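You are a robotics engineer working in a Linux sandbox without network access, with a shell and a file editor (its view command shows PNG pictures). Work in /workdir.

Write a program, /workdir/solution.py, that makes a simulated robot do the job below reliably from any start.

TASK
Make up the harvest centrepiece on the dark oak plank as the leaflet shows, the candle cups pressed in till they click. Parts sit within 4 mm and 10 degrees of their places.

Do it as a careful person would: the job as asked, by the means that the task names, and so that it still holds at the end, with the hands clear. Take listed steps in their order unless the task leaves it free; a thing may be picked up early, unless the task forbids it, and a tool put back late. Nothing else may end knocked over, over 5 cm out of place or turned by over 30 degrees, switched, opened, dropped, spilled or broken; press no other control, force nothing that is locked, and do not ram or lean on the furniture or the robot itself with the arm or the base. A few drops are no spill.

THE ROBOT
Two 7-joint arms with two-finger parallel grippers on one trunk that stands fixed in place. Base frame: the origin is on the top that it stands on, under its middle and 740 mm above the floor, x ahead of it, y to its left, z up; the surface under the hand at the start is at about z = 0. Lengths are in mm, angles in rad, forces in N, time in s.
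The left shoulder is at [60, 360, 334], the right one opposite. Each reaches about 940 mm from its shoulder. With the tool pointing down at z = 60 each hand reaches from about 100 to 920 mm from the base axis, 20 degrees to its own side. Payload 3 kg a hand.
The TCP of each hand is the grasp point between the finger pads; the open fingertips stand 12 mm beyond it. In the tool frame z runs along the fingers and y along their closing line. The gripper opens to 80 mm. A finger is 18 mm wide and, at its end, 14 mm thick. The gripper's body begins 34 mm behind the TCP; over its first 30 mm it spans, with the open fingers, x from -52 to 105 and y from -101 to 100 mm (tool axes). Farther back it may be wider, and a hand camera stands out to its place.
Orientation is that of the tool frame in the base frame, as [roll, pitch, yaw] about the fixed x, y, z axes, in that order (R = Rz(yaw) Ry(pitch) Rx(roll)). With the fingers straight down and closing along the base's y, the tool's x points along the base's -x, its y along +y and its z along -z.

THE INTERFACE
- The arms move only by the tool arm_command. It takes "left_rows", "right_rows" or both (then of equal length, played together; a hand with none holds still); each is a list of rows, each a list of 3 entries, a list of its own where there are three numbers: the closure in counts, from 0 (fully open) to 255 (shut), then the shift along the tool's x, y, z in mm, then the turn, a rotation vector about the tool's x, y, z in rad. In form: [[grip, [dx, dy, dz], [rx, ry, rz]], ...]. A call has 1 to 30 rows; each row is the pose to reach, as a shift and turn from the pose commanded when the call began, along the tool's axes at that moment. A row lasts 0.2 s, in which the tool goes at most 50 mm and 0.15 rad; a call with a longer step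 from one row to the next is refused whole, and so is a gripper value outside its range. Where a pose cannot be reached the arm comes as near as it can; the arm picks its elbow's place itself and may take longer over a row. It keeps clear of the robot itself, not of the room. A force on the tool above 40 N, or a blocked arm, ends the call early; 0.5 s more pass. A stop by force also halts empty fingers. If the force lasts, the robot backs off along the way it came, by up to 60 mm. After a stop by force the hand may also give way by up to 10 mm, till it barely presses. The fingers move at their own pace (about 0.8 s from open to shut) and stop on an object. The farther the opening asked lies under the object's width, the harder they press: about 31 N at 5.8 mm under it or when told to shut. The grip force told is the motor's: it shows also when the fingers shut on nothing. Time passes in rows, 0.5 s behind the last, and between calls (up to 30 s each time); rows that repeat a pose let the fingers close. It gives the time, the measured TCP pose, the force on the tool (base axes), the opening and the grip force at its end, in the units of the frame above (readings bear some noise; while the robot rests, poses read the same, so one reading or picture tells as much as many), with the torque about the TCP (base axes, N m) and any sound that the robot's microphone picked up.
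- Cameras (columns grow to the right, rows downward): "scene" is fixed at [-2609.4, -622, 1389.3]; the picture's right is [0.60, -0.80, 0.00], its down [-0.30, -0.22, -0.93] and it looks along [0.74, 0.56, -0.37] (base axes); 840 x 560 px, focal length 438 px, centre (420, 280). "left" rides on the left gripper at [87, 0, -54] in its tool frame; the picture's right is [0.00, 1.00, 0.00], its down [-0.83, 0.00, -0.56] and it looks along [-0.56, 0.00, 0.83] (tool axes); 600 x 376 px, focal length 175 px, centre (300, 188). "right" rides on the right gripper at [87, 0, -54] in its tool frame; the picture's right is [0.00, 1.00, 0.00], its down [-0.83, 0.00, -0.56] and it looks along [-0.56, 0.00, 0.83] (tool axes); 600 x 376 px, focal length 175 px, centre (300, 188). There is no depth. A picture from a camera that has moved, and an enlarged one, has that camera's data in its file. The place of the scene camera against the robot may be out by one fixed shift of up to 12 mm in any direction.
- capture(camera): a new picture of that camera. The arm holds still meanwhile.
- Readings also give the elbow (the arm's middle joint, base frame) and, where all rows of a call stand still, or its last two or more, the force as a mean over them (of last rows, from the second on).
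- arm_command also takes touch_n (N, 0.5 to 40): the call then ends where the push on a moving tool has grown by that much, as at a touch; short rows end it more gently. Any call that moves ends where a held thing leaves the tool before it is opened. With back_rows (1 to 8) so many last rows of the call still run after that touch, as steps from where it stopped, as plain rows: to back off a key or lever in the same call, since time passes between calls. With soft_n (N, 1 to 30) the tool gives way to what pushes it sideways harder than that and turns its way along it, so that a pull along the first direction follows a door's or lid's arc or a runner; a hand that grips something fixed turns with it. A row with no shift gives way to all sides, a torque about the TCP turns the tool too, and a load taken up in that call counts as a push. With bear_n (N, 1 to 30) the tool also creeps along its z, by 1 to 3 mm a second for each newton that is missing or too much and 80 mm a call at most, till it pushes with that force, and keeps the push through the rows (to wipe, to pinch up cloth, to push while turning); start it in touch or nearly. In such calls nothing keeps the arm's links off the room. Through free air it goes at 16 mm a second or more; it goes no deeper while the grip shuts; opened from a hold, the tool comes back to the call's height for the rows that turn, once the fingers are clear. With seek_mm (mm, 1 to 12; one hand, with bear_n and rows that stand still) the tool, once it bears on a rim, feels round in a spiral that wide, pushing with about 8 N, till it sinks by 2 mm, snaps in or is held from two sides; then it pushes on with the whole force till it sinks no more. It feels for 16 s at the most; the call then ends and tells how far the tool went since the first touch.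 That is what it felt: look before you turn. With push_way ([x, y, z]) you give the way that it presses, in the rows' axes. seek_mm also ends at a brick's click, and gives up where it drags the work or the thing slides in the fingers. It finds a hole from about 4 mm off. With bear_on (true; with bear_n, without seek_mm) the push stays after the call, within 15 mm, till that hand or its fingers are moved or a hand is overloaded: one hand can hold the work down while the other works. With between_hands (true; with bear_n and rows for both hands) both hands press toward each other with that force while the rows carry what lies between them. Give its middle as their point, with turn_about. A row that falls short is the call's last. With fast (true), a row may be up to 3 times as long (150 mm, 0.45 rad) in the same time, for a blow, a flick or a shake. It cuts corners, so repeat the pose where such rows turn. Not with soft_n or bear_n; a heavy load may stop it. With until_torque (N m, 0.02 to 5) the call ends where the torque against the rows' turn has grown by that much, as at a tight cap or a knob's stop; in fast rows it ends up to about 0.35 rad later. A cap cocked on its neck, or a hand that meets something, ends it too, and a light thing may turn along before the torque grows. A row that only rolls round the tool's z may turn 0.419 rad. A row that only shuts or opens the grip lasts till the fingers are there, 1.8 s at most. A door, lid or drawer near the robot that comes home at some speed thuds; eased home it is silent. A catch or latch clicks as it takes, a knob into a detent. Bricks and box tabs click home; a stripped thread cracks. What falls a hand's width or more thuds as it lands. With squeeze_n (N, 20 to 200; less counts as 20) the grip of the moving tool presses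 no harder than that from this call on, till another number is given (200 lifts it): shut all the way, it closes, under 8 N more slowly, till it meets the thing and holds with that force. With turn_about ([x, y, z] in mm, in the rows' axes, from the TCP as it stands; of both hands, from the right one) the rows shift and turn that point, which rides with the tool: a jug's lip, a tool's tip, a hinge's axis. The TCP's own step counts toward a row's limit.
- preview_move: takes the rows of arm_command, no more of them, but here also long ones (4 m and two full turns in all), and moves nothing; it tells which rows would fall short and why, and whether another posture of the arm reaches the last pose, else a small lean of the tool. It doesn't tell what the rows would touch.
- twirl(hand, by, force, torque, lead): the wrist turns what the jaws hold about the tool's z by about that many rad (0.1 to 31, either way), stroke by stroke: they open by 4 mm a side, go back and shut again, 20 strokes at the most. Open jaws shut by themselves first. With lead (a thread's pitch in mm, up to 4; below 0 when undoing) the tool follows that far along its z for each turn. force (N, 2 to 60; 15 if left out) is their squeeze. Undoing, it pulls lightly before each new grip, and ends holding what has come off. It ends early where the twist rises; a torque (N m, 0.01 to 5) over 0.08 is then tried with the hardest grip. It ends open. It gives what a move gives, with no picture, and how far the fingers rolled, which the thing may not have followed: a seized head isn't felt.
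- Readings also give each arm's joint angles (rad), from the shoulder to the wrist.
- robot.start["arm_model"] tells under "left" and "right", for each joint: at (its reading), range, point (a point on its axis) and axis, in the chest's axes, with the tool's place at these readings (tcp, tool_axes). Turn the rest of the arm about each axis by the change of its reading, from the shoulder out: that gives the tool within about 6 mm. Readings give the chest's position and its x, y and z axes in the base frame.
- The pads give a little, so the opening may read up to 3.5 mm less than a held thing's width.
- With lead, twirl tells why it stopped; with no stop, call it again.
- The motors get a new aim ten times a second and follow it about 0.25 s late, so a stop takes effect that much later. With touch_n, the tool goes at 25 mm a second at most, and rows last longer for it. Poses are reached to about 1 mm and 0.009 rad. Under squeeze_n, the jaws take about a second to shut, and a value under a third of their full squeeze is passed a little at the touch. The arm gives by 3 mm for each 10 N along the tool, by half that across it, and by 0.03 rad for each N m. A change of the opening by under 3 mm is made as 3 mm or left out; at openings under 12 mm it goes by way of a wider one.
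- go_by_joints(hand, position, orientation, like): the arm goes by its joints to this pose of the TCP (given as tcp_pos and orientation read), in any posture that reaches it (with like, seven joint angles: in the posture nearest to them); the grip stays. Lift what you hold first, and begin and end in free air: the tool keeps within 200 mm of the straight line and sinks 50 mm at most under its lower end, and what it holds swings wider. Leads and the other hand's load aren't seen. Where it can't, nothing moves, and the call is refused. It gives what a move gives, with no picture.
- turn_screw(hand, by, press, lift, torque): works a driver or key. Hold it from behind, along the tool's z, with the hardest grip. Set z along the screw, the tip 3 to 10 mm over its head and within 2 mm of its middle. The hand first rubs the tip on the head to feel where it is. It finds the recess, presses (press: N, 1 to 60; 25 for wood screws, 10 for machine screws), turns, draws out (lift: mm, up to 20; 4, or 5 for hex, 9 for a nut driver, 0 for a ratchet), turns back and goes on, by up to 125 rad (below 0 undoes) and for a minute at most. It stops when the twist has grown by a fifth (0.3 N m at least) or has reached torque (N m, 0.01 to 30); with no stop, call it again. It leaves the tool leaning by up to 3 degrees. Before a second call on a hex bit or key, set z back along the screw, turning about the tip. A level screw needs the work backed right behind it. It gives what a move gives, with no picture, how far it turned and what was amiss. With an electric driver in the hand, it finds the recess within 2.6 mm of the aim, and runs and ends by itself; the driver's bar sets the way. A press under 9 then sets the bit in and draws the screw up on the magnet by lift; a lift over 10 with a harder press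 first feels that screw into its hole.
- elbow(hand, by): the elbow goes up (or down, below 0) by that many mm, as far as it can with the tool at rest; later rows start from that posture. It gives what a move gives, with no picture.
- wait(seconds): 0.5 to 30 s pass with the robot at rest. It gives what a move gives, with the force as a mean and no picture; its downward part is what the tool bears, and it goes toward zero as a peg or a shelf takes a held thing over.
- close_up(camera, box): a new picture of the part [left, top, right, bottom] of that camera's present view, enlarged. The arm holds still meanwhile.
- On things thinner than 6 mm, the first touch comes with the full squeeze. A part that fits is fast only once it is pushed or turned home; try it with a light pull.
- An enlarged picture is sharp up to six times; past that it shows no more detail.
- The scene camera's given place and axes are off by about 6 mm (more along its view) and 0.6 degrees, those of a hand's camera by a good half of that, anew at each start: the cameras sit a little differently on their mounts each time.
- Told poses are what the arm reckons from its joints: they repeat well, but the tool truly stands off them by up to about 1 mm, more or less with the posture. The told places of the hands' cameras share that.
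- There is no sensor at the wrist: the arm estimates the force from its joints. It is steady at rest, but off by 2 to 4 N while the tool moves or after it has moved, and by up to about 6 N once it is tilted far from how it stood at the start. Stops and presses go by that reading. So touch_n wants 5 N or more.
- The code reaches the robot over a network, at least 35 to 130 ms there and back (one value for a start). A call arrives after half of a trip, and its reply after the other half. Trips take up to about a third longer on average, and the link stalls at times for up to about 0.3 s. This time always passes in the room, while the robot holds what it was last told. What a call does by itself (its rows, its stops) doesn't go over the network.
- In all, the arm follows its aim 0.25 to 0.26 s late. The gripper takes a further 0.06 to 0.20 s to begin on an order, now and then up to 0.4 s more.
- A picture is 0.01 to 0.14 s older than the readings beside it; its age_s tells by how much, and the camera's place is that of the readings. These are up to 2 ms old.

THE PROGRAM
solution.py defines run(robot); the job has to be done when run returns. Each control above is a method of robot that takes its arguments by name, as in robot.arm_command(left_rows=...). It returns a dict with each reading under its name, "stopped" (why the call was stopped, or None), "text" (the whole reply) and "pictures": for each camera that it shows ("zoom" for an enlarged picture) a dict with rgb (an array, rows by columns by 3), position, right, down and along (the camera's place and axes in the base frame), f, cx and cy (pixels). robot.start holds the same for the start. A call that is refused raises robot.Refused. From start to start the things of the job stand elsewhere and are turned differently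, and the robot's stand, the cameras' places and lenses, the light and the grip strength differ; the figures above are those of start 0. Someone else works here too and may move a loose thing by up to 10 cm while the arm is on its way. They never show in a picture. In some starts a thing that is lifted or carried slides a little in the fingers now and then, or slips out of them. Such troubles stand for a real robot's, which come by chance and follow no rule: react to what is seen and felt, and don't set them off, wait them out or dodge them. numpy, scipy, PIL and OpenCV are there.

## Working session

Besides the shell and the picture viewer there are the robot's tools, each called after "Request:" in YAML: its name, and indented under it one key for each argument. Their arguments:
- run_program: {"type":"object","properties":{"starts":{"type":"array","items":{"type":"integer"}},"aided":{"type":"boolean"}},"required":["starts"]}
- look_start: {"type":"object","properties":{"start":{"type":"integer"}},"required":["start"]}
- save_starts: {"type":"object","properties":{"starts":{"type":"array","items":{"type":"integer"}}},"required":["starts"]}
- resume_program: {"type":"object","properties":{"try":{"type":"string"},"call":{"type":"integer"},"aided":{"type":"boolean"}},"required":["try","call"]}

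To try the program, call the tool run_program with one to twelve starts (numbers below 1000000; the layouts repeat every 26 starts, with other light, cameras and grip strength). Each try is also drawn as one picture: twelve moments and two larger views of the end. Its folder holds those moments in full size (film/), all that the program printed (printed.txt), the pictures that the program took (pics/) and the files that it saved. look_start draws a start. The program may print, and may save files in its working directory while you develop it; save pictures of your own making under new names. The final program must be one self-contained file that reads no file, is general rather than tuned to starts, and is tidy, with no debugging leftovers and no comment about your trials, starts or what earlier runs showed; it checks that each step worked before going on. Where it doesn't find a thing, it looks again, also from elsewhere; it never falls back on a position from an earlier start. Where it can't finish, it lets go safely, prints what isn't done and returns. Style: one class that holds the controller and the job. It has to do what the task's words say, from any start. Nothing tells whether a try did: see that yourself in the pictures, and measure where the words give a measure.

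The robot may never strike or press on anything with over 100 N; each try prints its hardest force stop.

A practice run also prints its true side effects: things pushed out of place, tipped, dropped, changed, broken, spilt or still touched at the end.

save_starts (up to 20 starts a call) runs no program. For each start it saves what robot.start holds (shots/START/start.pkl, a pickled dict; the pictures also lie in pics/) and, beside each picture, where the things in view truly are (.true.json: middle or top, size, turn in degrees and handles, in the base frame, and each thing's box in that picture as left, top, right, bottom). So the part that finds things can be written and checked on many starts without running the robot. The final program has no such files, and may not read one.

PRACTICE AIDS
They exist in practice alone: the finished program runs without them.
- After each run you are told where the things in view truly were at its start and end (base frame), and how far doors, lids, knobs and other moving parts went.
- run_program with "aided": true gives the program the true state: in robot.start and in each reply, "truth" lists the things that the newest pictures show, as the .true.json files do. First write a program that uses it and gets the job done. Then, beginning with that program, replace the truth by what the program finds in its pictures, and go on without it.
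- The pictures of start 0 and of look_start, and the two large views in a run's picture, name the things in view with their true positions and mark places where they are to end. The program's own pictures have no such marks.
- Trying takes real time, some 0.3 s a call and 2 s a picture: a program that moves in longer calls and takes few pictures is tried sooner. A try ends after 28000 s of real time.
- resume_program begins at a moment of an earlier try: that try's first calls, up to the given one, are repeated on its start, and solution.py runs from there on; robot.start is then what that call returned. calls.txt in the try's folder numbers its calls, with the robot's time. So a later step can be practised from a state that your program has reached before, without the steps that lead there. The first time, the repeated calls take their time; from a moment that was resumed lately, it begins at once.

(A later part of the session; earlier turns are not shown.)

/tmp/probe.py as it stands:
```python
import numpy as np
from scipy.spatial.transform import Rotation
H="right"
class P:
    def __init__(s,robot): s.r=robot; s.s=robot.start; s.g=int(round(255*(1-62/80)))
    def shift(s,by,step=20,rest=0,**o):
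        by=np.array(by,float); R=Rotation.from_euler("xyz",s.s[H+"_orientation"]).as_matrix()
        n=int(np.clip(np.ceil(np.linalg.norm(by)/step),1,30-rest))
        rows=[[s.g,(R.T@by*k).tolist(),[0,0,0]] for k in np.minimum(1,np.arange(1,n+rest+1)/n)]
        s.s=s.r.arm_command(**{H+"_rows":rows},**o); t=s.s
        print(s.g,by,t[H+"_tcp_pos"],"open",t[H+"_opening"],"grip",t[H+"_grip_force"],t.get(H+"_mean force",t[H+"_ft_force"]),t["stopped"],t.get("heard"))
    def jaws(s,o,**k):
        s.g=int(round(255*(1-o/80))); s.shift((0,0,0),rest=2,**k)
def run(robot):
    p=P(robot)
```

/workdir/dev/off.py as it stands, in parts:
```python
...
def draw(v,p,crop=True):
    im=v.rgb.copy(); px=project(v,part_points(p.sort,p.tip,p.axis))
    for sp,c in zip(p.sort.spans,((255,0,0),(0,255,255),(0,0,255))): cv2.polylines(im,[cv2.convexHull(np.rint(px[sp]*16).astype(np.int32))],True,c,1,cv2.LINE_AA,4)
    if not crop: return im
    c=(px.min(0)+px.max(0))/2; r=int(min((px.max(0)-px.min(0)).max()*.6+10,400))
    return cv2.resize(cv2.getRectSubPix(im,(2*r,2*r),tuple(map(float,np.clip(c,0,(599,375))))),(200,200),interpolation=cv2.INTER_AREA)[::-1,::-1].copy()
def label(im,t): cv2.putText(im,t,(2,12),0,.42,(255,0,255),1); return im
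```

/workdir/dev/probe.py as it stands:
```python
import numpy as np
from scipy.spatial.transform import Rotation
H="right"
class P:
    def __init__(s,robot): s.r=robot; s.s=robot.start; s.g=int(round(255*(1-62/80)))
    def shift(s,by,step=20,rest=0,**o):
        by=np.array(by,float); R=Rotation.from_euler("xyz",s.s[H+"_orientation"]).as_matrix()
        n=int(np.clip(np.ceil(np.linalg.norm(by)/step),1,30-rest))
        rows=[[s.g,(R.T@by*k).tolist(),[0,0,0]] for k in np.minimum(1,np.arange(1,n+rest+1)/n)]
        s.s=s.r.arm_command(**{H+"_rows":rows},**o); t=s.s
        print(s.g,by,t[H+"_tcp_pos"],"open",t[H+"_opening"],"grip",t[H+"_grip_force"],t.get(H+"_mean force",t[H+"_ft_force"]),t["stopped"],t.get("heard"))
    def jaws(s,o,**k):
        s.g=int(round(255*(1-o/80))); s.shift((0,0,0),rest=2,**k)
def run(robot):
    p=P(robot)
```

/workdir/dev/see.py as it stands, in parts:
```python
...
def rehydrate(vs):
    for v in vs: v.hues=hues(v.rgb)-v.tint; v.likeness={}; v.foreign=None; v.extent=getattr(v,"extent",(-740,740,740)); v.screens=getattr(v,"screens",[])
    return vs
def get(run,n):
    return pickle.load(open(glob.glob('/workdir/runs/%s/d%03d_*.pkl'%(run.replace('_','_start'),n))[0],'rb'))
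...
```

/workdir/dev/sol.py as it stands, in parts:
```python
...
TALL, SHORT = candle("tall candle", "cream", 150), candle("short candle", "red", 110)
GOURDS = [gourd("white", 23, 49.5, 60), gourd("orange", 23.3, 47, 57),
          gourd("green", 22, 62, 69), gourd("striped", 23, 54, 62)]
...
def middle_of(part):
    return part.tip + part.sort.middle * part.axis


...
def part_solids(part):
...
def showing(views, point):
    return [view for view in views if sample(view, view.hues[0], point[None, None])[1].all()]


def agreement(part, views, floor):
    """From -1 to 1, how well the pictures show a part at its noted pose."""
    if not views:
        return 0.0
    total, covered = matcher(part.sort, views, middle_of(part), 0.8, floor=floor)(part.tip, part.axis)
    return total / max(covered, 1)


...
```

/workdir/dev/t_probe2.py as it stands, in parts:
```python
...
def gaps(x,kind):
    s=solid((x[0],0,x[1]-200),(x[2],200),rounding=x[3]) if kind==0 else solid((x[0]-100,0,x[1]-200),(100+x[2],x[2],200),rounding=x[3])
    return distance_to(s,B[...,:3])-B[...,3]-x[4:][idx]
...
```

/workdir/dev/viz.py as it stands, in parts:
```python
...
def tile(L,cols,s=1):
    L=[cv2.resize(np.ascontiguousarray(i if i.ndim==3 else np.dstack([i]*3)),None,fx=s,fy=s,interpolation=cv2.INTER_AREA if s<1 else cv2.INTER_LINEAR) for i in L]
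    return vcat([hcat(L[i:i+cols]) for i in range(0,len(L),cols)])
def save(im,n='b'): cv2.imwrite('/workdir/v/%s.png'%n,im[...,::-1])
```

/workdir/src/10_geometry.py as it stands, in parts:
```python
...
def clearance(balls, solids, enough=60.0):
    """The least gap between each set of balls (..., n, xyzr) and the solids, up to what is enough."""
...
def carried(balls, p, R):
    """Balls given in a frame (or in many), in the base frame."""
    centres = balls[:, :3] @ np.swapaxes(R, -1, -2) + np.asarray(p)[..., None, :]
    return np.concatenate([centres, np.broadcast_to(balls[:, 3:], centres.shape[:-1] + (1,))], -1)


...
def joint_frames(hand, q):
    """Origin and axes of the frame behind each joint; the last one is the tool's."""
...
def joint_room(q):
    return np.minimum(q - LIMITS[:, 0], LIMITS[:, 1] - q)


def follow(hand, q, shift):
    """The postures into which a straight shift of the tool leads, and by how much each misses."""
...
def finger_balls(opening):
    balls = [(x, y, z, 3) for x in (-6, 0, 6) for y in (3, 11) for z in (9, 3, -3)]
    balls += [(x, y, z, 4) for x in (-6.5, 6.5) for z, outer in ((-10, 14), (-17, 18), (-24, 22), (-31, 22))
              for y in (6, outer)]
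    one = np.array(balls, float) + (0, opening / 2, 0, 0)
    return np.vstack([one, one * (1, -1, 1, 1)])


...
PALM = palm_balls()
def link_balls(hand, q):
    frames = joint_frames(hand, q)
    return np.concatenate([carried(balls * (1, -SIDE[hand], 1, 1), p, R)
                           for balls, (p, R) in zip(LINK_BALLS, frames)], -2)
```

```bash
cd /workdir && sed -n '198,227p' runs/081_start130/log.txt | cut -c1-200; echo; sed -n '199,253p' runs/081_start134/log.txt | grep -v spot | cut -c1-200
```

```text
[1284] ===== green gourd 7 t 1279.4 cpu 119.93
[1294] examine green gourd [ 531.08 -354.53   22.58] [ 6.18 -4.33 -1.42] tilt 83.88 fit 0.76 31
[1300] direct 0 44 [0] L10/l29,56/a56/s0/h1.1/o18/w44
[1307]   check 107 1.45 0.65
[1313]   shut 42.2 13.7 [-0.47  0.39  0.21] [-0.44  0.38 -0.08]
[1316] over L4/l56/a56/s0/h1.1/o12/w44 [ 1.5   0.36 -0.09  2.19 -1.2   1.05 -0.69]
[1337] NO ROUTE right 35 [ 0.7  -0.66 -0.93  2.   -0.56  1.68 -0.63] [-1.01 -0.19  1.46  2.32  0.37  1.28 -2.93] other [ 1.47  0.46 -0.06  2.16 -1.24  1.03 -0.62]
[1342] NO ROUTE right 50 [ 0.7  -0.66 -0.93  2.   -0.56  1.68 -0.63] [-1.01 -0.19  1.46  2.32  0.37  1.28 -2.93] other [ 1.47  0.46 -0.06  2.16 -1.24  1.03 -0.62]
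[1350] NO ROUTE right 20 [ 0.7  -0.66 -0.93  2.   -0.56  1.68 -0.63] [-1.01 -0.19  1.46  2.32  0.37  1.28 -2.93] other [ 1.47  0.46 -0.06  2.16 -1.24  1.03 -0.62]
[1374]   anchor [(108, [7]), (109, [7])] [0.34 0.32] 0.01 [ 0.1  -0.35  0.38 -0.25  0.2   0.31] max 0.12
[1375] measured green gourd [-2.17 -0.84  0.74] 0.78 fit 0.46 open 42.2 sep 62 32
[1381]   aligned [ 0.01 -0.35  0.22] [ 1.3  0.8 -0.6] True
[1390]   push 2.15 [ 1.01 -0.61  0.49] [0. 0.] False
[1392]   push 0.95 [ 0.77 -1.4   1.26] [0.1 0.1] False
[1407]   anchor [(110, []), (111, [8])] [-0.31  0.82] -0.16 [-0.   -0.   -0.    0.14 -0.36  0.64] max 0.19
[1407] verify green gourd [ 0.4  -0.82 -0.72] 0.59 fit 0.66 33
[1407] ===== striped gourd 8 t 1400.3 cpu 142.23
[1419] examine striped gourd [ 282.04 -610.92   37.42] [-1.11 -0.52  0.98] tilt 1.03 fit 0.87 34
[1423] direct 0 46 [0] R6/l16,16/a-16/s0/h0.6/o18/w46
[1428]   check 115 0.16 0.7
[1435]   shut 42.8 17.0 [ 0.65 -0.01 -0.4 ] [-0.89 -1.51  0.65]
[1439] over R5/l16/a-16/s0/h0.6/o12/w46 [ 1.57 -0.39 -0.72  2.93  2.2  -0.36 -2.12]
[1474]   anchor [(116, [8]), (117, [8])] [ 0.33 -0.85] 0.17 [-0.33  0.38  0.31  0.18 -0.    0.06] max 0.17
[1476] measured striped gourd [-1.79 -0.05 -0.49] 0.75 fit 0.46 open 43.1 sep 72 35
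[1485]   aligned [ 0.09 -0.23  0.26] [-2.1 -2.2  1.3] True
[1492]   push 2.67 [ 0.24  0.88 -2.17] [0. 0.] False
[1493]   push 1.87 [ 0.58  1.07 -2.84] [0.1 0. ] False
[1494]   push 0.47 [ 0.36  1.8  -2.63] [0.3 0.1] False
[1507]   anchor NONE [118, 119]
[1507] verify striped gourd [-0.38 -0.37  0.05] 0.57 fit 0.7 36

[1307] ===== orange gourd 6 t 1260.8 cpu 142.85
[1321] examine orange gourd [428.    46.4   20.68] [ 7.41 -1.04 -1.11] tilt 54.83 fit 0.88 30
[1326] direct 0 46.6 [0] R6/l39,16/a-16/s0/h0.6/o18/w47
[1331]   check 102 0.62 0.85
[1336]   shut 42.9 19.4 [-0.47  0.74 -0.04] [1.39 0.78 0.93]
[1339] over R4/l16/a-16/s0/h0.6/o12/w47 [ 1.32  0.56 -0.1   1.77 -0.3   0.86  1.85]
[1361]   anchor [(103, [6, 7]), (104, [6, 7])] [-0.02  0.27] -0.01 [ 0.33 -0.42  0.01 -0.32  0.3  -0.22] max 0.15
[1361] measured orange gourd [0.2  1.52 0.13] 0.13 fit 0.46 open 42.9 sep 53 31
[1369]   aligned [-0.07  0.12  0.25] [ 0.9  0.6 -1.3] True
[1375]   push 2.26 [0.35 0.21 0.85] [0. 0.] False
[1376]   push 0.76 [0.15 1.26 0.39] [ 0.1 -0.2] False
[1389]   anchor [(105, [7, 8]), (106, [7])] [-0.23 -0.55] 0.04 [-0.06  0.29 -0.05  0.16 -0.05  0.12] max 0.11
[1389] verify orange gourd [ 0.35  0.19 -0.66] 0.73 fit 0.93 32
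[1389] ===== green gourd 7 t 1364.9 cpu 147.79
[1398] examine green gourd [ 347.89 -414.3    22.7 ] [0.3  0.9  0.64] tilt 140.76 fit 0.81 33
[1402] direct 0 44 [0] NONE
[1408] stopover R12/l48,39/a-96/s0/h0.1/o18/w44
[1413]   check 110 0.77 0.72
[1419]   shut 42.5 18.3 [ 0.43 -0.04 -0.52] [ 1.4  -1.19 -0.67]
[1426] SWING right stopped (right hand): the held thing left the tool; the commanded pose is now the measured one thud [ 0.72  0.62  0.14  1.6  -0.03  1.61 -3.05] [-0.37 -0.53  0.01  0.78  0.04 -0.72 
[1427] SETBACK the green gourd is not in the fingers
[1427] ===== green gourd 7 t 1409.8 cpu 153.05
[1444] stock 34
[1444] extent (np.float64(-480.0), np.float64(775.0), np.float64(780.0))
[1446]   anchor [(111, [7, 8]), (112, [7, 8]), (113, []), (114, [7]), (115, [7]), (116, [8]), (117, []), (118, []), (119, []), (120, [])] [-0.21  0.19] 0.15 [ 0.12  0.11  0.47 -0.03  0.03  0.44  0.   
[1466] examine green gourd [ 481.83 -157.22   22.57] [ 0.45  0.72 -0.19] tilt 58.71 fit 0.77 35
[1472] direct 0 44 [0] R6/l27,32/a-32/s0/h0.6/o18/w44
[1477]   check 124 0.29 0.66
[1483]   shut 42.9 19.2 [-0.23  0.1  -0.53] [ 0.18  0.76 -0.35]
[1486] over R4/l32/a-32/s0/h0.6/o12/w44 [ 0.66  0.79  0.84  1.62 -0.76  1.59 -3.3 ]
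[1501] NO MEASURE 0
[1525] measured green gourd [-4.26 -1.48  2.47] 2.71 fit 0.6 open 42.5 sep 66 36
[1531]   anchor [(127, [7, 8])] [-0.16 -0.12] -0.0 [0.07 0.05 0.4 ] max 0.12
[1534] over R6/l34/a-34/s2/h0.6/o12/w44 [ 0.89  0.73  0.53  1.54 -0.53  1.57 -3.24]
[1554]   aligned [ 0.27 -0.21  0.58] [ 0.9  0.  -2.4] True
[1562]   push 1.75 [0.15 0.65 2.36] [0. 0.] False
[1564]   push 0.95 [1.47 0.97 1.42] [ 0.  -0.1] False
[1580]   anchor [(128, [8]), (129, [])] [-0.13  0.31] -0.11 [ 0.06 -0.14  0.2   0.    0.    0.  ] max 0.06
[1581] verify green gourd [-0.08  0.38 -0.61] 0.94 fit 0.71 37
[1581] ===== striped gourd 8 t 1570.8 cpu 170.54
[1591] examine striped gourd [ 441.69 -318.44   37.38] [-0.49  0.35  0.02] tilt 1.73 fit 0.86 38
[1595] direct 0 46 [0] R3/l6,8/a-8/s0/h0.1/o18/w46
[1599]   check 133 0.14 0.69
[1606]   shut 42.2 17.3 [ 0.19 -0.02  0.24] [ 1.17 -1.24  1.32]
[1609] over R3/l8/a-8/s0/h0.1/o12/w46 [ 0.99  0.18  0.32  2.39 -0.36  0.58  1.67]
[1629]   anchor [(134, [8]), (135, [8])] [0.16 0.02] 0.02 [ 0.09  0.24 -0.26 -0.16 -0.25  0.12] max 0.08
[1629] measured striped gourd [-1.05  0.19 -0.77] 3.55 fit 0.31 open 42.2 sep 51 39
[1638]   aligned [0.13 0.21 0.35] [-0.3 -0.2 -0.2] True
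[1646]   push 2.45 [1.1  0.55 0.59] [ 0.1 -0.1] False
[1647]   push 1.35 [ 1.76  0.8  -0.49] [-0.1  0.2] False
[1649]   push 0.25 [2.15 0.57 0.17] [ 0.1 -0.1] False
[1664]   anchor NONE [136, 137]
[1664] verify striped gourd [ 0.69  0.15 -0.37] 2.91 fit 0.77 40
```

```bash
cd /workdir && cat dev/see.py; ls runs/081_start130/pics | tail -30 | tr '\n' ' '
```

```text
from off import *
def rehydrate(vs):
    for v in vs: v.hues=hues(v.rgb)-v.tint; v.likeness={}; v.foreign=None; v.extent=getattr(v,"extent",(-740,740,740)); v.screens=getattr(v,"screens",[])
    return vs
def get(run,n):
    return pickle.load(open(glob.glob('/workdir/runs/%s/d%03d_*.pkl'%(run.replace('_','_start'),n))[0],'rb'))
if __name__=='__main__':
    L=[]
    for a in sys.argv[2:]:
        run,ns=a.split(':')
        for n in ns.split(','):
            if n[0]=='p':
                f=sorted(glob.glob('/workdir/runs/%s/pics/*zoom.png'%run.replace('_','_start')),key=lambda f:int(f.split('/')[-1].split('_')[0]))[int(n[1:])-1]; L.append(label(cv2.imread(f)[::-1,::-1,::-1].copy(),run+n))
            else:
                o=get(run,int(n))
                if isinstance(o,list): L+=[v.rgb[::-1,::-1] for v in o]
                else: L+=[label(draw(v,o[1],False)[::-1,::-1].copy(),'%s d%s'%(run,n)) for v in o[0]]
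    s=float(sys.argv[1]); save(tile(L,int(2.9/s),s))
967_zoom.json 967_zoom.png 969_zoom.json 969_zoom.png 973_zoom.json 973_zoom.png 975_zoom.json 975_zoom.png 977_zoom.json 977_zoom.png 979_zoom.json 979_zoom.png 981_zoom.json 981_zoom.png 984_zoom.json 984_zoom.png 986_zoom.json 986_zoom.png 988_zoom.json 988_zoom.png 990_zoom.json 990_zoom.png 992_zoom.json 992_zoom.png 995_zoom.json 995_zoom.png 997_zoom.json 997_zoom.png 999_zoom.json 999_zoom.png 
```

```bash
cd /workdir/dev && cat > t_when.py <<'EOF'
from see import *
for run,lo,hi,sort,hole,last in (("081_130",23,38,SHORT,4,38),("081_134",18,43,TALL,2,43)):
    lean=get(run,last)[1]; ok=get(run,lo)[1]
    lean.sort=ok.sort=sort
    print(run, middle_of(ok), middle_of(lean), lean.axis)
    for n in range(lo,hi+1):
        f=glob.glob('/workdir/runs/%s/d%03d_*.pkl'%(run.replace('_','_start'),n))[0]
        o=get(run,n); vs=rehydrate(o if isinstance(o,list) else o[0])
        top=ok.tip+ok.axis*sort.length*.85
        print(n,f[-11:-4],[(v.n,round(float(agreement(ok,[v],71)),2),round(float(agreement(lean,[v],71)),2)) for v in showing(vs,top)])
EOF
python3 t_when.py
```

```text
081_130 [ 338.71 -228.83  106.23] [ 344.96 -225.44  106.81] [0.1  0.07 0.99]
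23 _verify [(82, 0.76, 0.46), (83, 0.89, 0.4)]
24 examine []
25 25_hold []
26 _verify []
27 examine []
28 28_hold []
29 _verify []
30 examine []
31 examine []
32 32_hold []
33 _verify []
34 examine []
35 35_hold [(116, 0.13, 0.11)]
36 _verify [(118, 0.06, 0.37)]
37 _verify [(122, 0.14, 0.31), (123, 0.43, 0.83)]
38 _verify [(124, 0.54, 0.71), (125, 0.18, 0.81)]
081_134 [329.15 172.75 126.79] [334.87 171.68 124.87] [ 0.08 -0.02  1.  ]
18 _verify [(65, 0.51, 0.41), (66, 0.69, 0.19)]
19 examine []
20 20_hold []
21 _verify []
22 examine []
23 23_hold []
24 _verify [(83, 0.88, 0.78), (84, 0.15, 0.07)]
25 examine []
26 26_hold []
27 _verify []
28 examine []
29 29_hold []
30 examine []
31 31_hold []
32 _verify []
33 examine []
34 _survey [(111, 0.88, 0.48), (112, 0.92, 0.4), (113, 0.79, 0.58), (116, 0.68, 0.47)]
35 examine []
36 36_hold []
37 _verify []
38 examine []
39 39_hold []
40 _verify []
41 _verify [(140, 0.07, 0.27)]
42 _verify [(142, 0.13, 0.17)]
43 _verify [(145, 0.45, 0.65)]
```

```bash
cd /workdir/dev && cat > t_when2.py <<'EOF'
from see import *
L=[]
for run,lo,ns,sort in (("081_130",23,(32,33,35),SHORT),("081_134",18,(37,39,40),TALL)):
    ok=get(run,lo)[1]; ok.sort=sort
    for n in ns:
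        for v in rehydrate(get(run,n)[0]):
            L.append(label(draw(v,ok,False)[::-1,::-1].copy(),'%s d%s p%d'%(run,n,v.n)))
save(tile(L,4,.62))
EOF
python3 t_when2.py
```

```text
(no output)
```

View /workdir/v/b.png

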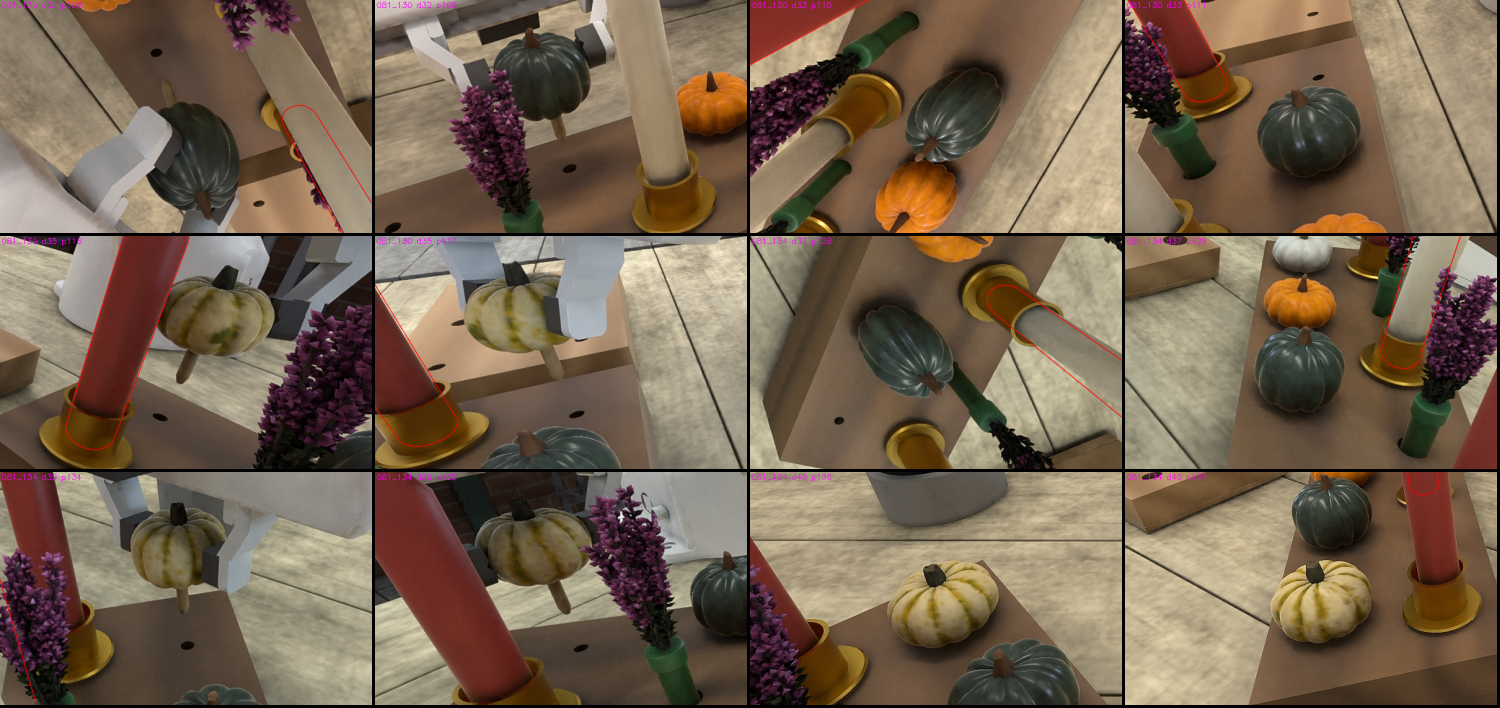

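```bash
cd /workdir/dev && cat > t_when3.py <<'EOF'
from see import *
for run,lo,sort,q,hd,g,ver in (("081_130",23,SHORT,[1.57,-0.39,-0.72,2.93,2.2,-0.36,-2.12],35,GOURDS[3],36),("081_134",18,TALL,[0.89,0.73,0.53,1.54,-0.53,1.57,-3.24],36,GOURDS[2],37),("081_134",18,TALL,[0.66,0.79,0.84,1.62,-0.76,1.59,-3.3],36,GOURDS[2],37)):
    ok=get(run,lo)[1]; ok.sort=sort; S=part_solids(ok)
    p,R=joint_frames("right",np.array(q))[-1]
    print(run,p,R.T, "gourd",middle_of(get(run,ver)[1]))
    top=ok.tip+ok.axis*sort.length
    for name,d in [("down%d"%k,-Z*(85-k)) for k in (85,60,44,30,15,0)]+[("back%d"%k,-85*Z-k*R[:,2]) for k in (10,20,30,45)]+[("up%d"%k,-85*Z-45*R[:,2]+k*Z) for k in (20,50)]:
        B=carried(PALM,p+d,R); gaps=clearance(B[:,None],S)
        F=carried(finger_balls(58),p+d,R)
        qq,_=follow("right",np.array([q]),d)
        print(name,"palm %.1f"%gaps.min(),PALM[gaps.argmin()],"fingers %.1f"%clearance(F,S),"links %.1f"%clearance(link_balls("right",qq[0]),S),"top in tool",R.T@(top-p-d), "jr %.2f"%joint_room(qq).min())
EOF
python3 t_when3.py
```

```text
081_130 [ 278.88 -221.77  152.59] [[-0.74 -0.62 -0.28]
 [-0.64  0.77  0.01]
 [ 0.21  0.19 -0.96]] gourd [ 280.47 -224.81   61.05]
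down85 palm 40.8 [ -9.  -46.5 -42.    8. ] fingers 19.9 links 60.0 top in tool [-42.01 -44.     3.97] jr 0.11
down60 palm 27.6 [ -9.  -46.5 -42.    8. ] fingers 19.8 links 60.0 top in tool [-49.03 -43.8  -20.02] jr 0.08
down44 palm 21.7 [-46. -10. -50.   6.] fingers 19.7 links 60.0 top in tool [-53.52 -43.68 -35.37] jr 0.10
down30 palm 18.9 [-46. -10. -50.   6.] fingers 19.7 links 60.0 top in tool [-57.45 -43.57 -48.81] jr 0.15
down15 palm 18.9 [-46. -10. -50.   6.] fingers 19.6 links 60.0 top in tool [-61.67 -43.46 -63.21] jr 0.19
down0 palm 18.8 [-46. -10. -50.   6.] fingers 19.6 links 60.0 top in tool [-65.88 -43.34 -77.6 ] jr 0.16
back10 palm 19.8 [-46. -10. -50.   6.] fingers 22.4 links 60.0 top in tool [-65.88 -43.34 -67.6 ] jr 0.17
back20 palm 20.9 [-46. -10. -50.   6.] fingers 25.2 links 60.0 top in tool [-65.88 -43.34 -57.6 ] jr 0.16
back30 palm 22.3 [-46. -10. -50.   6.] fingers 28.0 links 60.0 top in tool [-65.88 -43.34 -47.6 ] jr 0.13
back45 palm 26.5 [-46. -10. -50.   6.] fingers 32.3 links 60.0 top in tool [-65.88 -43.34 -32.6 ] jr 0.06
up20 palm 37.7 [-46. -10. -50.   6.] fingers 32.3 links 60.0 top in tool [-60.26 -43.49 -13.41] jr 0.03
up50 palm 55.6 [ -9.  -46.5 -42.    8. ] fingers 32.4 links 60.0 top in tool [-51.84 -43.73  15.38] jr 0.07
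081_134 [259.99 191.2  152.79] [[-0.07  0.83 -0.56]
 [ 0.99  0.11  0.04]
 [ 0.1  -0.55 -0.83]] gourd [258.22 184.63  64.39]
down85 palm 24.0 [ -9.    69.75 -42.     8.  ] fingers 17.5 links 60.0 top in tool [-47.23  68.25 -22.81] jr 0.41
down60 palm 23.9 [ -9.    69.75 -42.     8.  ] fingers 17.6 links 60.0 top in tool [-61.18  69.25 -43.53] jr 0.42
down44 palm 23.9 [ -9.    69.75 -42.     8.  ] fingers 17.6 links 60.0 top in tool [-70.11  69.89 -56.79] jr 0.43
down30 palm 23.8 [ -9.    69.75 -42.     8.  ] fingers 17.6 links 60.0 top in tool [-77.93  70.45 -68.4 ] jr 0.44
down15 palm 23.8 [ -9.    69.75 -42.     8.  ] fingers 17.6 links 60.0 top in tool [-86.3   71.05 -80.83] jr 0.44
down0 palm 23.8 [ -9.    69.75 -42.     8.  ] fingers 17.6 links 60.0 top in tool [-94.67  71.65 -93.26] jr 0.45
back10 palm 29.4 [ -9.    69.75 -42.     8.  ] fingers 21.1 links 60.0 top in tool [-94.67  71.65 -83.26] jr 0.44
back20 palm 35.0 [ -9.    69.75 -42.     8.  ] fingers 25.1 links 60.0 top in tool [-94.67  71.65 -73.26] jr 0.44
back30 palm 40.6 [ -9.    69.75 -42.     8.  ] fingers 29.4 links 60.0 top in tool [-94.67  71.65 -63.26] jr 0.43
back45 palm 49.0 [ -9.    69.75 -42.     8.  ] fingers 36.4 links 60.0 top in tool [-94.67  71.65 -48.26] jr 0.43
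up20 palm 49.0 [ -9.    69.75 -42.     8.  ] fingers 36.5 links 60.0 top in tool [-83.51  70.85 -31.68] jr 0.42
up50 palm 49.1 [ -9.    69.75 -42.     8.  ] fingers 36.5 links 60.0 top in tool [-66.76  69.65  -6.82] jr 0.40
081_134 [257.54 187.05 156.71] [[-0.26  0.81 -0.53]
 [ 0.95  0.31  0.  ]
 [ 0.17 -0.5  -0.85]] gourd [258.22 184.63  64.39]
down85 palm 32.4 [ -9.    58.12 -42.     8.  ] fingers 21.6 links 60.0 top in tool [-53.86  63.43 -18.17] jr 0.35
down60 palm 32.4 [ -9.    58.12 -42.     8.  ] fingers 21.6 links 60.0 top in tool [-67.15  63.46 -39.35] jr 0.36
down44 palm 32.4 [ -9.    58.12 -42.     8.  ] fingers 21.6 links 60.0 top in tool [-75.65  63.48 -52.9 ] jr 0.37
down30 palm 32.4 [ -9.    58.12 -42.     8.  ] fingers 21.6 links 60.0 top in tool [-83.09  63.49 -64.76] jr 0.38
down15 palm 32.4 [ -9.    58.12 -42.     8.  ] fingers 21.7 links 60.0 top in tool [-91.06  63.51 -77.47] jr 0.39
down0 palm 32.3 [ -9.    58.12 -42.     8.  ] fingers 21.7 links 60.0 top in tool [-99.03  63.52 -90.17] jr 0.40
back10 palm 37.6 [ -9.    58.12 -42.     8.  ] fingers 25.7 links 60.0 top in tool [-99.03  63.52 -80.17] jr 0.39
back20 palm 42.9 [ -9.    58.12 -42.     8.  ] fingers 30.1 links 60.0 top in tool [-99.03  63.52 -70.17] jr 0.39
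back30 palm 48.2 [ -9.    58.12 -42.     8.  ] fingers 34.6 links 60.0 top in tool [-99.03  63.52 -60.17] jr 0.38
back45 palm 55.1 [-46.  10. -50.   6.] fingers 41.7 links 60.0 top in tool [-99.03  63.52 -45.17] jr 0.37
up20 palm 55.0 [-46.  10. -50.   6.] fingers 41.7 links 60.0 top in tool [-88.4   63.5  -28.23] jr 0.36
up50 palm 56.3 [ -9.    58.12 -42.     8.  ] fingers 41.7 links 60.0 top in tool [-72.46  63.47  -2.82] jr 0.34
```

```bash
cd /workdir && python3 - <<'EOF'
for s,a,b in ((130,117,118),(134,124,128)):
    L=open(f'runs/081_start{s}/calls.txt').read().splitlines()
    idx=[i for i,l in enumerate(L) if 'close_up' in l]
    print(s,' | '.join(l.replace('arm_command','a').replace('go_by_joints','JOINTS').replace(' s ',' ') for l in L[idx[a-1]:idx[b-1]+1]))
EOF
cat dev/mkprobe.sh; grep -n -B12 -A12 "40 N\|force" runs/081_start141/log.txt | cut -c1-220 | head -60
```

```text
130 795 1480.1 close_up | 796 1482.7 JOINTS | 797 1485.8 JOINTS | 798 1486.7 a | 799 1488.9 a | 800 1489.9 a | 801 1496.4 a | 802 1497.6 a | 803 1499.0 a | 804 1500.3 a | 805 1501.3 a | 806 1502.7 a | 807 1504.4 a | 808 1505.7 a | 809 1509.0 JOINTS | 810 1510.0 wait | 811 1510.1 close_up
134 820 1468.3 close_up | 821 1469.3 a | 822 1474.5 a | 823 1477.0 a | 824 1478.8 a | 825 1480.3 a | 826 1483.8 JOINTS | 827 1486.0 JOINTS | 828 1488.7 a | 829 1492.7 a | 830 1495.2 JOINTS | 831 1496.3 JOINTS | 832 1499.1 JOINTS | 833 1502.8 JOINTS | 834 1505.1 JOINTS | 835 1506.1 wait | 836 1506.2 close_up | 837 1508.7 JOINTS | 838 1509.7 wait | 839 1509.7 close_up | 840 1513.0 JOINTS | 841 1515.2 JOINTS | 842 1516.2 wait | 843 1516.2 close_up | 844 1518.3 JOINTS | 845 1521.1 JOINTS | 846 1523.1 JOINTS | 847 1525.4 JOINTS | 848 1528.3 JOINTS | 849 1531.0 a | 850 1531.9 a | 851 1534.1 a | 852 1535.0 a |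 853 1535.9 a | 854 1536.9 a | 855 1537.8 a | 856 1538.8 a | 857 1539.7 a | 858 1546.2 a | 859 1547.4 a | 860 1548.7 a | 861 1549.7 a | 862 1551.0 a | 863 1552.7 a | 864 1553.9 a | 865 1557.2 JOINTS | 866 1559.6 JOINTS | 867 1562.0 JOINTS | 868 1563.1 wait | 869 1563.1 close_up
# mkprobe.sh HAND  (body on stdin)
sed "s/^H=\"right\"/H=\"$1\"/" /workdir/dev/probe.py > /workdir/solution.py
cat >> /workdir/solution.py <<'PY'
    def T(name="green"):
        r=robot.close_up(camera=H,box=[180,190,420,340]); t=r.get("truth"); t=t["things"] if isinstance(t,dict) else t
        print([(x["centre"],x["yaw"],x["tilt"],x["size"]) for x in t if name in x["name"]])
PY
cat >> /workdir/solution.py
17-[ 220]   spot tall candle [408.48 598.98  83.  ] tilt 0.0 fit 0.47 0.47
18-[ 243] examine candle cup [408.01 242.84  29.15] [ 0.49 -0.52  0.99] tilt 1.22 fit 0.79 2
19-[ 250] direct 0 28 [0] R2/l7,8/a-8/s0/h0.0/o18/w28
20-[ 256]   check 22 0.92 0.84
21-[ 261]   shut 27.7 33.2 [ 0.81  0.02 -0.45] [ 0.16 -0.2  -0.78]
22-[ 265] over R1/l8/a-8/s0/h0.0/o12/w28 [ 1.01  0.59  0.26  1.77 -0.17  0.67 -0.2 ]
23-[ 288] NO ROUTE left 35 [ 0.7  -0.66 -0.93  2.   -0.56  1.67 -0.63] [-2.34  0.39  0.97  2.73  0.44  1.03  0.42] other [ 0.99  0.69  0.27  1.75 -0.23  0.6  -0.15]
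24-[ 306] NO ROUTE left 50 [ 0.7  -0.66 -0.93  2.   -0.56  1.67 -0.63] [-2.34  0.39  0.97  2.73  0.44  1.03  0.42] other [ 0.99  0.69  0.27  1.75 -0.23  0.6  -0.15]
25-[ 321] NO ROUTE left 20 [ 0.7  -0.66 -0.93  2.   -0.56  1.67 -0.63] [-2.34  0.39  0.97  2.73  0.44  1.03  0.42] other [ 0.99  0.69  0.27  1.75 -0.23  0.6  -0.15]
26-[ 348]   anchor [(23, [0, 1, 3, 4, 5, 8]), (24, [0, 1, 5])] [ 0.3  -0.22] 0.05 [ 0.09  0.12  0.11 -0.23 -0.02  0.07] max 0.08
27-[ 350] measured candle cup [-0.01  0.41 -0.39] 1.32 fit 0.74 open 27.7 sep 102 3
28-[ 359]   aligned [-0.32  0.09  0.29] [ 0.3 -0.7 -1.4] True
29:[ 363]   shift right [ -0.  -0. -18.] stopped in row 16 (right hand): the force on the tool changed by as much as was asked; the commanded pose now lies on the row's line, as far along as the tool got None [ 0.7  1.  
30-[ 364]   push 11.49 [0.42 1.65 0.1 ] [0.  0.1] False
31-[ 365]   push 11.49 [-1.95  2.56  2.85] [ 0.2 -0.2] False
32-[ 368]   push 10.39 [-1.41  0.35  5.41] [-0.1 -0.3] False
33-[ 370]   push 9.49 [-0.72 -0.48  6.77] [0. 0.] False
34-[ 371]   push 8.19 [-0.97 -0.27  6.96] [-0.3  0. ] False
35-[ 373]   push 7.39 [-1.26 -1.39  7.91] [0.2 0.1] False
36-[ 375]   push 6.89 [-1.02 -1.14  9.09] [0.2 0.4] False
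37-[ 377]   push 6.19 [-0.03 -0.83 11.34] [0.2 0.6] False
38-[ 379]   push 5.89 [-1.74 -0.14 13.03] [0.2 0.6] False
39-[ 381]   push 5.39 [-0.87  1.05 14.49] [0.1 0.4] False
40-[ 383]   push 4.89 [-0.84  0.44 16.25] [0.  0.5] False
41-[ 385]   push 3.89 [-1.32  0.14 18.79] [0.1 0.8] False
--
44-[ 390]   shift right [-0.06 -0.17 -1.6 ] None snap [ 0.59  1.25 18.35]
45-[ 390]   push -0.01 [ 0.29  1.95 19.75] [0.1 0.6] True
46-[ 395] SHORT right [-1.24 -6.37 44.53] [-1.36 -3.03 -5.13] own 492.58 other 67.44 84.15 plinth 60.0 mast 60.0 joint 1.07
47-[ 395] ===== candle cup 2 t 228.6 cpu 58.4
48-[ 410] examine candle cup [454.07 355.99  28.97] [ 1.1  -0.02  0.84] tilt 0.55 fit 0.77 4
49-[ 419] direct 0 28 [0] L2/l16,16/a16/s0/h0.0/o18/w28
50-[ 423]   check 28 0.69 0.87
51-[ 429]   shut 27.7 33.3 [-0.45  0.35 -0.07] [-0.94 -1.34  0.3 ]
52-[ 432] over L2/l16/a16/s0/h0.0/o12/w28 [ 0.54 -0.23  0.15  2.83  0.09  0.81  0.05]
53-[ 454]   anchor [(29, [2, 5, 6, 7]), (30, [1, 2, 3, 7])] [0.04 0.09] 0.05 [-0.09  0.05  0.9   0.07 -0.08 -0.74] max 0.29
54-[ 455] measured candle cup [-0.08  0.02  0.84] 0.16 fit 0.41 open 27.7 sep 67 5
55-[ 467]   aligned [ 0.11 -0.35  0.17] [-1.6 -0.9 -1. ] True
56:[ 471]   shift left [ -0.  -0. -18.] stopped in row 14 (left hand): the force on the tool changed by as much as was asked; the commanded pose now lies on the row's line, as far along as the tool got None [-0.5 -1.5  0
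57-[ 472]   push 11.57 [ 1.01 -0.54  0.71] [0. 0.] False
58-[ 474]   push 11.37 [ 0.29 -0.18  5.13] [0.1 0. ] False
59-[ 476]   push 10.57 [ 0.86 -1.48  6.79] [0.1 0. ] False
60-[ 478]   push 8.87 [-0.93  1.48  5.38] [-0.1  0.2] False
61-[ 480]   push 7.07 [-0.58  1.63  5.24] [-0.2 -0.2] False
62-[ 482]   push 6.57 [-1.    2.04  7.19] [-0.2 -0.2] False
63-[ 484]   push 5.47 [-1.5   2.24 10.01] [ 0.1 -0.1] False
64-[ 486]   push 4.97 [-0.72  0.46 12.84] [0. 0.] False
65-[ 488]   push 4.57 [-1.77  1.75 16.53] [0. 0.] False
66-[ 490]   push 2.07 [-1.22  1.29 15.34] [ 0.3 -0.1] False
67-[ 491]   shift left [-0.28  0.15 -1.6 ] None snap [-2.44  0.49 14.61]
68-[ 491]   push 0.67 [-0.84  1.39 15.61] [0.1 0. ] True
--
73-[ 523]   shut 27.3 33.6 [ 0.14  0.21 -0.02] [-0.98 -2.67  0.7 ]
74-[ 526] over L2/l48/a48/s0/h0.0/o12/w28 [0.45 0.23 0.21 2.34 0.6  1.25 0.49]
75-[ 560] NO ROUTE right 35 [ 0.4  -0.18  1.07  2.75  2.55 -0.51 -1.15] [-0.08  0.41  1.46  2.47 -0.74  1.16 -3.3 ] other [0.47 0.34 0.2  2.33 0.61 1.15 0.44]
76-[ 567] NO ROUTE right 50 [ 0.4  -0.18  1.07  2.75  2.55 -0.51 -1.15] [-0.08  0.41  1.46  2.47 -0.74  1.16 -3.3 ] other [0.47 0.34 0.2  2.33 0.61 1.15 0.44]
77-[ 596]   anchor [(35, [3, 4]), (36, [4, 8])] [ 0.02 -0.25] -0.08 [-0.05  0.53  1.01  0.04 -0.41  0.68] max 0.3
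78-[ 597] measured candle cup [-0.68 -0.1   0.79] 1.46 fit 0.75 open 27.3 sep 53 7
79-[ 611] NO ROUTE right 35 [-0.09  0.43  1.47  2.48 -0.76  1.16 -3.29] [ 0.75 -0.7  -0.95  2.   -0.6   1.7  -0.6 ] other [0.47 0.34 0.2  2.33 0.61 1.15 0.44]
80-[ 622] NO ROUTE right 50 [-0.09  0.43  1.47  2.48 -0.76  1.16 -3.29] [ 0.75 -0.7  -0.95  2.   -0.6   1.7  -0.6 ] other [0.47 0.34 0.2  2.33 0.61 1.15 0.44]
```

```bash
cd /workdir && grep -n "stopped" runs/081_start141/log.txt | grep -v "as much as was asked" | cut -c1-330; sed -n 42,46p runs/081_start141/log.txt | cut -c1-200;  sh dev/lg.sh 081_141 | grep -n -E "=====|shove|SETBACK|lean|short candle" | cut -c1-140 | head -40; cat > solution.py <<'EOF'
def run(robot):
    t=robot.capture(camera="scene").get("truth"); t=t["things"] if isinstance(t,dict) else t
    print([(x["name"][0],x["centre"],x["tilt"]) for x in t if x["name"] in("tall candle","short candle")])
    for h in ("left","right"):
        t=robot.capture(camera=h).get("truth"); t=t["things"] if isinstance(t,dict) else t
        print(h,robot.start[h+"_tcp_pos"],robot.start[h+"_joint angles"],robot.start[h+"_opening"],[(x["name"][0],x["centre"],x["tilt"]) for x in t if x["name"] in("tall candle","short candle")])
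EOF
```

```text
101:[ 729]   shift right [53.55  6.92  0.  ] stopped in row 16 (right hand): the force on the tool passed its limit at 40 N (the readings are from after the stop); the commanded pose is now the measured one None [ 0.5 -0.3  0. ]
121:[ 827] SWING right stopped (right hand): the held thing left the tool; the commanded pose is now the measured one thud [ 0.17 -0.17  0.16  2.66  0.57  0.48 -1.27] [ 0.    0.06  0.01 -0.01  0.09 -0.06 -0.09]
313:[2070] SWING right stopped (right hand): the held thing left the tool; the commanded pose is now the measured one thud [ 0.25  0.31  0.02  2.35  1.31  0.87 -1.  ] [ 0.11 -0.06  0.01  0.05  0.09 -0.27  0.84]
[ 386]   push 1.59 [ 0.25  3.2  17.34] [0.  0.5] False
[ 388]   push 1.29 [ 0.18  2.92 18.06] [0.1 0.5] False
[ 390]   shift right [-0.06 -0.17 -1.6 ] None snap [ 0.59  1.25 18.35]
[ 390]   push -0.01 [ 0.29  1.95 19.75] [0.1 0.6] True
[ 395] SHORT right [-1.24 -6.37 44.53] [-1.36 -3.03 -5.13] own 492.58 other 67.44 84.15 plinth 60.0 mast 60.0 joint 1.07
1:1 ===== candle cup 0 t 2.0 cpu 0.67
16:395 ===== candle cup 2 t 228.6 cpu 58.4
25:495 ===== candle cup 4 t 333.1 cpu 65.59
41:695 ===== heather posy 1 t 474.6 cpu 100.13
44:shove right [172.55 209.27 26.] [53.55 6.92 0.]
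46:shoved [25.85 6.03 8.3] [0.5 -0.3 0.]
47:731 ===== heather posy 1 t 520.5 cpu 107.32
56:827 SETBACK the heather posy is not in the fingers
57:827 ===== heather posy 1 t 620.3 cpu 135.73
62:shove right [194.63 218.71 26.] [42.7 2.57 0.]
64:shoved [37.97 3.89 1.7] [-8.7 0.8 3.6]
65:918 ===== heather posy 1 t 715.3 cpu 161.43
76:lean 0.47 1
77:1054 ===== heather posy 3 t 871.9 cpu 189.86
88:lean 0.76 1
89:1182 ===== tall candle 2 t 1011.6 cpu 207.52
98:1269 ===== short candle 0 t 1114.6 cpu 214.64
99:examine short candle [397.75 448.67 63.] [-1.36 -1.17 0.] tilt 0.43 fit 0.87 23
104:measured short candle [-0.48 -0.5 -0.4] 0.53 fit 0.66 open 20.7 sep 56 24
106:verify short candle [0.13 -0.19 0.39] 0.54 fit 0.87 25
107:1349 ===== short candle 4 t 1216.7 cpu 218.5
108:examine short candle [402.57 523.38 62.99] [-1.17 -1.32 -0.01] tilt 0.27 fit 0.94 26
113:measured short candle [0.44 -0.17 -0.56] 0.24 fit 0.87 open 20.7 sep 48 27
115:verify short candle [0.5 -1.01 0.45] 0.74 fit 0.84 28
116:1429 ===== white gourd 5 t 1316.3 cpu 222.7
126:1545 ===== white gourd 5 t 1417.0 cpu 253.4
135:1606 ===== white gourd 5 t 1491.4 cpu 265.25
146:1712 ===== orange gourd 6 t 1607.8 cpu 273.68
155:1811 ===== green gourd 7 t 1723.9 cpu 279.18
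162:1864 ===== green gourd 7 t 1792.6 cpu 284.94
169:1917 ===== green gourd 7 t 1870.4 cpu 290.06
178:2001 ===== striped gourd 8 t 1977.5 cpu 294.54
180:2012 SETBACK the striped gourd is not where it was
181:2012 ===== striped gourd 8 t 1995.2 cpu 295.85
190:2071 SETBACK the striped gourd is not in the fingers
191:2071 ===== striped gourd 8 t 2085.9 cpu 305.03
200:2143 ===== striped gourd 8 t 2186.7 cpu 313.98
219:final short candle 0.7
220:final short candle 0.08
222:verify short candle [0.08 -0.69 1.11] 0.68 fit 0.84 53
```

Request:
resume_program:
  try: "081_start130"
  call: 805
  aided: true

```text
start 130: the program ran to its end; ended at 1501 s after 3 calls; force stops 0; side effects: cp striped is still touched; picture: runs/082_start130/film.png
truly, at the start (base frame, mm): oak plank middle [310.0, -100.0, 23.0], turned -90.0 degrees; short candle middle [301.0, 265.0, 63.0], turned -104.0 degrees; tall candle middle [319.0, 338.0, 83.0], turned -104.0 degrees; short candle middle [283.0, 193.0, 63.0], turned -104.0 degrees; white gourd middle [207.0, -531.0, 30.0], turned 167.0 degrees; orange gourd middle [456.0, -191.0, 28.0], turned 14.0 degrees; green gourd middle [222.0, -129.0, 27.0], turned -79.0 degrees; striped gourd middle [282.0, -611.0, 31.0], turned -96.0 degrees; heather posy middle [460.0, -427.0, 14.0], turned 9.0 degrees; heather posy middle [474.0, -296.0, 14.0], turned -122.0 degrees; candle cup middle [441.0, 292.0, 21.0], turned 160.0 degrees; candle cup middle [455.0, -78.0, 21.0], turned -109.0 degrees; centrepiece leaflet middle [643.0, -32.0, 133.0], turned -94.0 degrees; gourd block middle [325.0, -435.0, 17.0], turned -90.0 degrees; candle block middle [267.0, 274.0, 17.0], turned -104.0 degrees
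truly, at the end (base frame, mm): oak plank middle [310.0, -100.0, 23.0], turned -90.0 degrees; short candle middle [339.0, -229.0, 107.0], turned 64.0 degrees; tall candle middle [337.0, -100.0, 126.0], turned 22.0 degrees; short candle middle [339.0, 31.0, 107.0], turned 76.0 degrees; white gourd middle [281.0, 25.0, 53.0], turned -49.0 degrees; orange gourd middle [280.0, -57.0, 51.0], turned -136.0 degrees; green gourd middle [280.0, -142.0, 58.0], turned -56.0 degrees; striped gourd middle [280.0, -225.0, 54.0], turned 174.0 degrees; heather posy middle [338.0, -166.0, 81.0], turned -69.0 degrees; heather posy middle [338.0, -35.0, 81.0], turned -15.0 degrees; candle cup middle [338.0, -230.0, 51.0], turned -137.0 degrees; candle cup middle [338.0, -100.0, 50.0], turned -90.0 degrees; candle cup middle [338.0, 30.0, 51.0], turned 111.0 degrees; gourd block middle [325.0, -435.0, 17.0], turned -90.0 degrees; centrepiece leaflet middle [643.0, -32.0, 133.0], turned -94.0 degrees
[('t', [337.0, -100.0, 126.0], 0)]
left [426.0, 612.2, 470.5] [0.707, -0.658, -0.934, 2.002, -0.564, 1.679, -0.628] 56.4 [('s', [339.0, -229.0, 107.0], 0), ('t', [337.0, -100.0, 126.0], 0), ('s', [339.0, 31.0, 107.0], 0)]
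right [278.1, -226.6, 66.0] [0.7, 0.086, -0.042, 2.819, 2.808, 0.033, -2.847] 43.1 [('s', [339.0, -229.0, 107.0], 0), ('t', [337.0, -100.0, 126.0], 0), ('s', [339.0, 31.0, 107.0], 0)]
```

Request:
resume_program:
  try: "081_start134"
  call: 848
  aided: true

```text
start 134: the program ran to its end; ended at 1528 s after 3 calls; force stops 0; side effects: cp green is still touched; picture: runs/083_start134/film.png
truly, at the start (base frame, mm): oak plank middle [309.0, 193.0, 23.0], turned -134.0 degrees; short candle middle [329.0, 493.0, 63.0], turned -92.0 degrees; tall candle middle [332.0, 568.0, 83.0], turned -92.0 degrees; short candle middle [327.0, 418.0, 63.0], turned -92.0 degrees; white gourd middle [462.0, -198.0, 30.0], turned -33.0 degrees; orange gourd middle [376.0, -42.0, 17.0], turned 177.0 degrees; green gourd middle [348.0, -419.0, 28.0], turned 126.0 degrees; striped gourd middle [442.0, -318.0, 31.0], turned 35.0 degrees; heather posy middle [145.0, -77.0, 14.0], turned 117.0 degrees; heather posy middle [198.0, -263.0, 14.0], turned -163.0 degrees; candle cup middle [456.0, 450.0, 21.0], turned -43.0 degrees; candle cup middle [321.0, 649.0, 21.0], turned -144.0 degrees; candle cup middle [451.0, 558.0, 21.0], turned -38.0 degrees; centrepiece leaflet middle [632.0, 197.0, 133.0], turned -91.0 degrees; candle block middle [294.0, 494.0, 17.0], turned -92.0 degrees; gourd block middle [325.0, -185.0, 17.0], turned -90.0 degrees
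truly, at the end (base frame, mm): oak plank middle [309.0, 193.0, 23.0], turned -134.0 degrees; short candle middle [239.0, 79.0, 106.0], turned 169.0 degrees; tall candle middle [329.0, 173.0, 127.0], turned -139.0 degrees; short candle middle [420.0, 266.0, 107.0], turned -21.0 degrees; white gourd middle [375.0, 303.0, 53.0], turned 40.0 degrees; orange gourd middle [317.0, 244.0, 51.0], turned 69.0 degrees; green gourd middle [258.0, 184.0, 143.0], turned 52.0 degrees; striped gourd middle [442.0, -318.0, 31.0], turned 35.0 degrees; heather posy middle [375.0, 221.0, 81.0], turned 175.0 degrees; heather posy middle [283.0, 124.0, 81.0], turned -83.0 degrees; candle cup middle [420.0, 266.0, 51.0], turned -122.0 degrees; candle cup middle [238.0, 80.0, 50.0], turned 88.0 degrees; candle cup middle [329.0, 173.0, 51.0], turned -15.0 degrees; candle block middle [294.0, 494.0, 17.0], turned -92.0 degrees; centrepiece leaflet middle [632.0, 197.0, 133.0], turned -91.0 degrees; gourd block middle [325.0, -185.0, 17.0], turned -90.0 degrees
[('s', [239.0, 79.0, 106.0], 1), ('t', [329.0, 173.0, 127.0], 0), ('s', [420.0, 266.0, 107.0], 0)]
left [425.9, 613.3, 470.7] [0.702, -0.658, -0.932, 2.005, -0.567, 1.674, -0.634] 32.6 [('s', [239.0, 79.0, 106.0], 1), ('t', [329.0, 173.0, 127.0], 0), ('s', [420.0, 266.0, 107.0], 0)]
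right [256.4, 192.8, 154.7] [0.894, 0.724, 0.531, 1.543, -0.524, 1.566, -3.241] 42.5 [('s', [239.0, 79.0, 106.0], 1), ('t', [329.0, 173.0, 127.0], 0), ('s', [420.0, 266.0, 107.0], 0)]
```

```bash
cd /workdir && cat solution.py
```

```text
def run(robot):
    t=robot.capture(camera="scene").get("truth"); t=t["things"] if isinstance(t,dict) else t
    print([(x["name"][0],x["centre"],x["tilt"]) for x in t if x["name"] in("tall candle","short candle")])
    for h in ("left","right"):
        t=robot.capture(camera=h).get("truth"); t=t["things"] if isinstance(t,dict) else t
        print(h,robot.start[h+"_tcp_pos"],robot.start[h+"_joint angles"],robot.start[h+"_opening"],[(x["name"][0],x["centre"],x["tilt"]) for x in t if x["name"] in("tall candle","short candle")])
```

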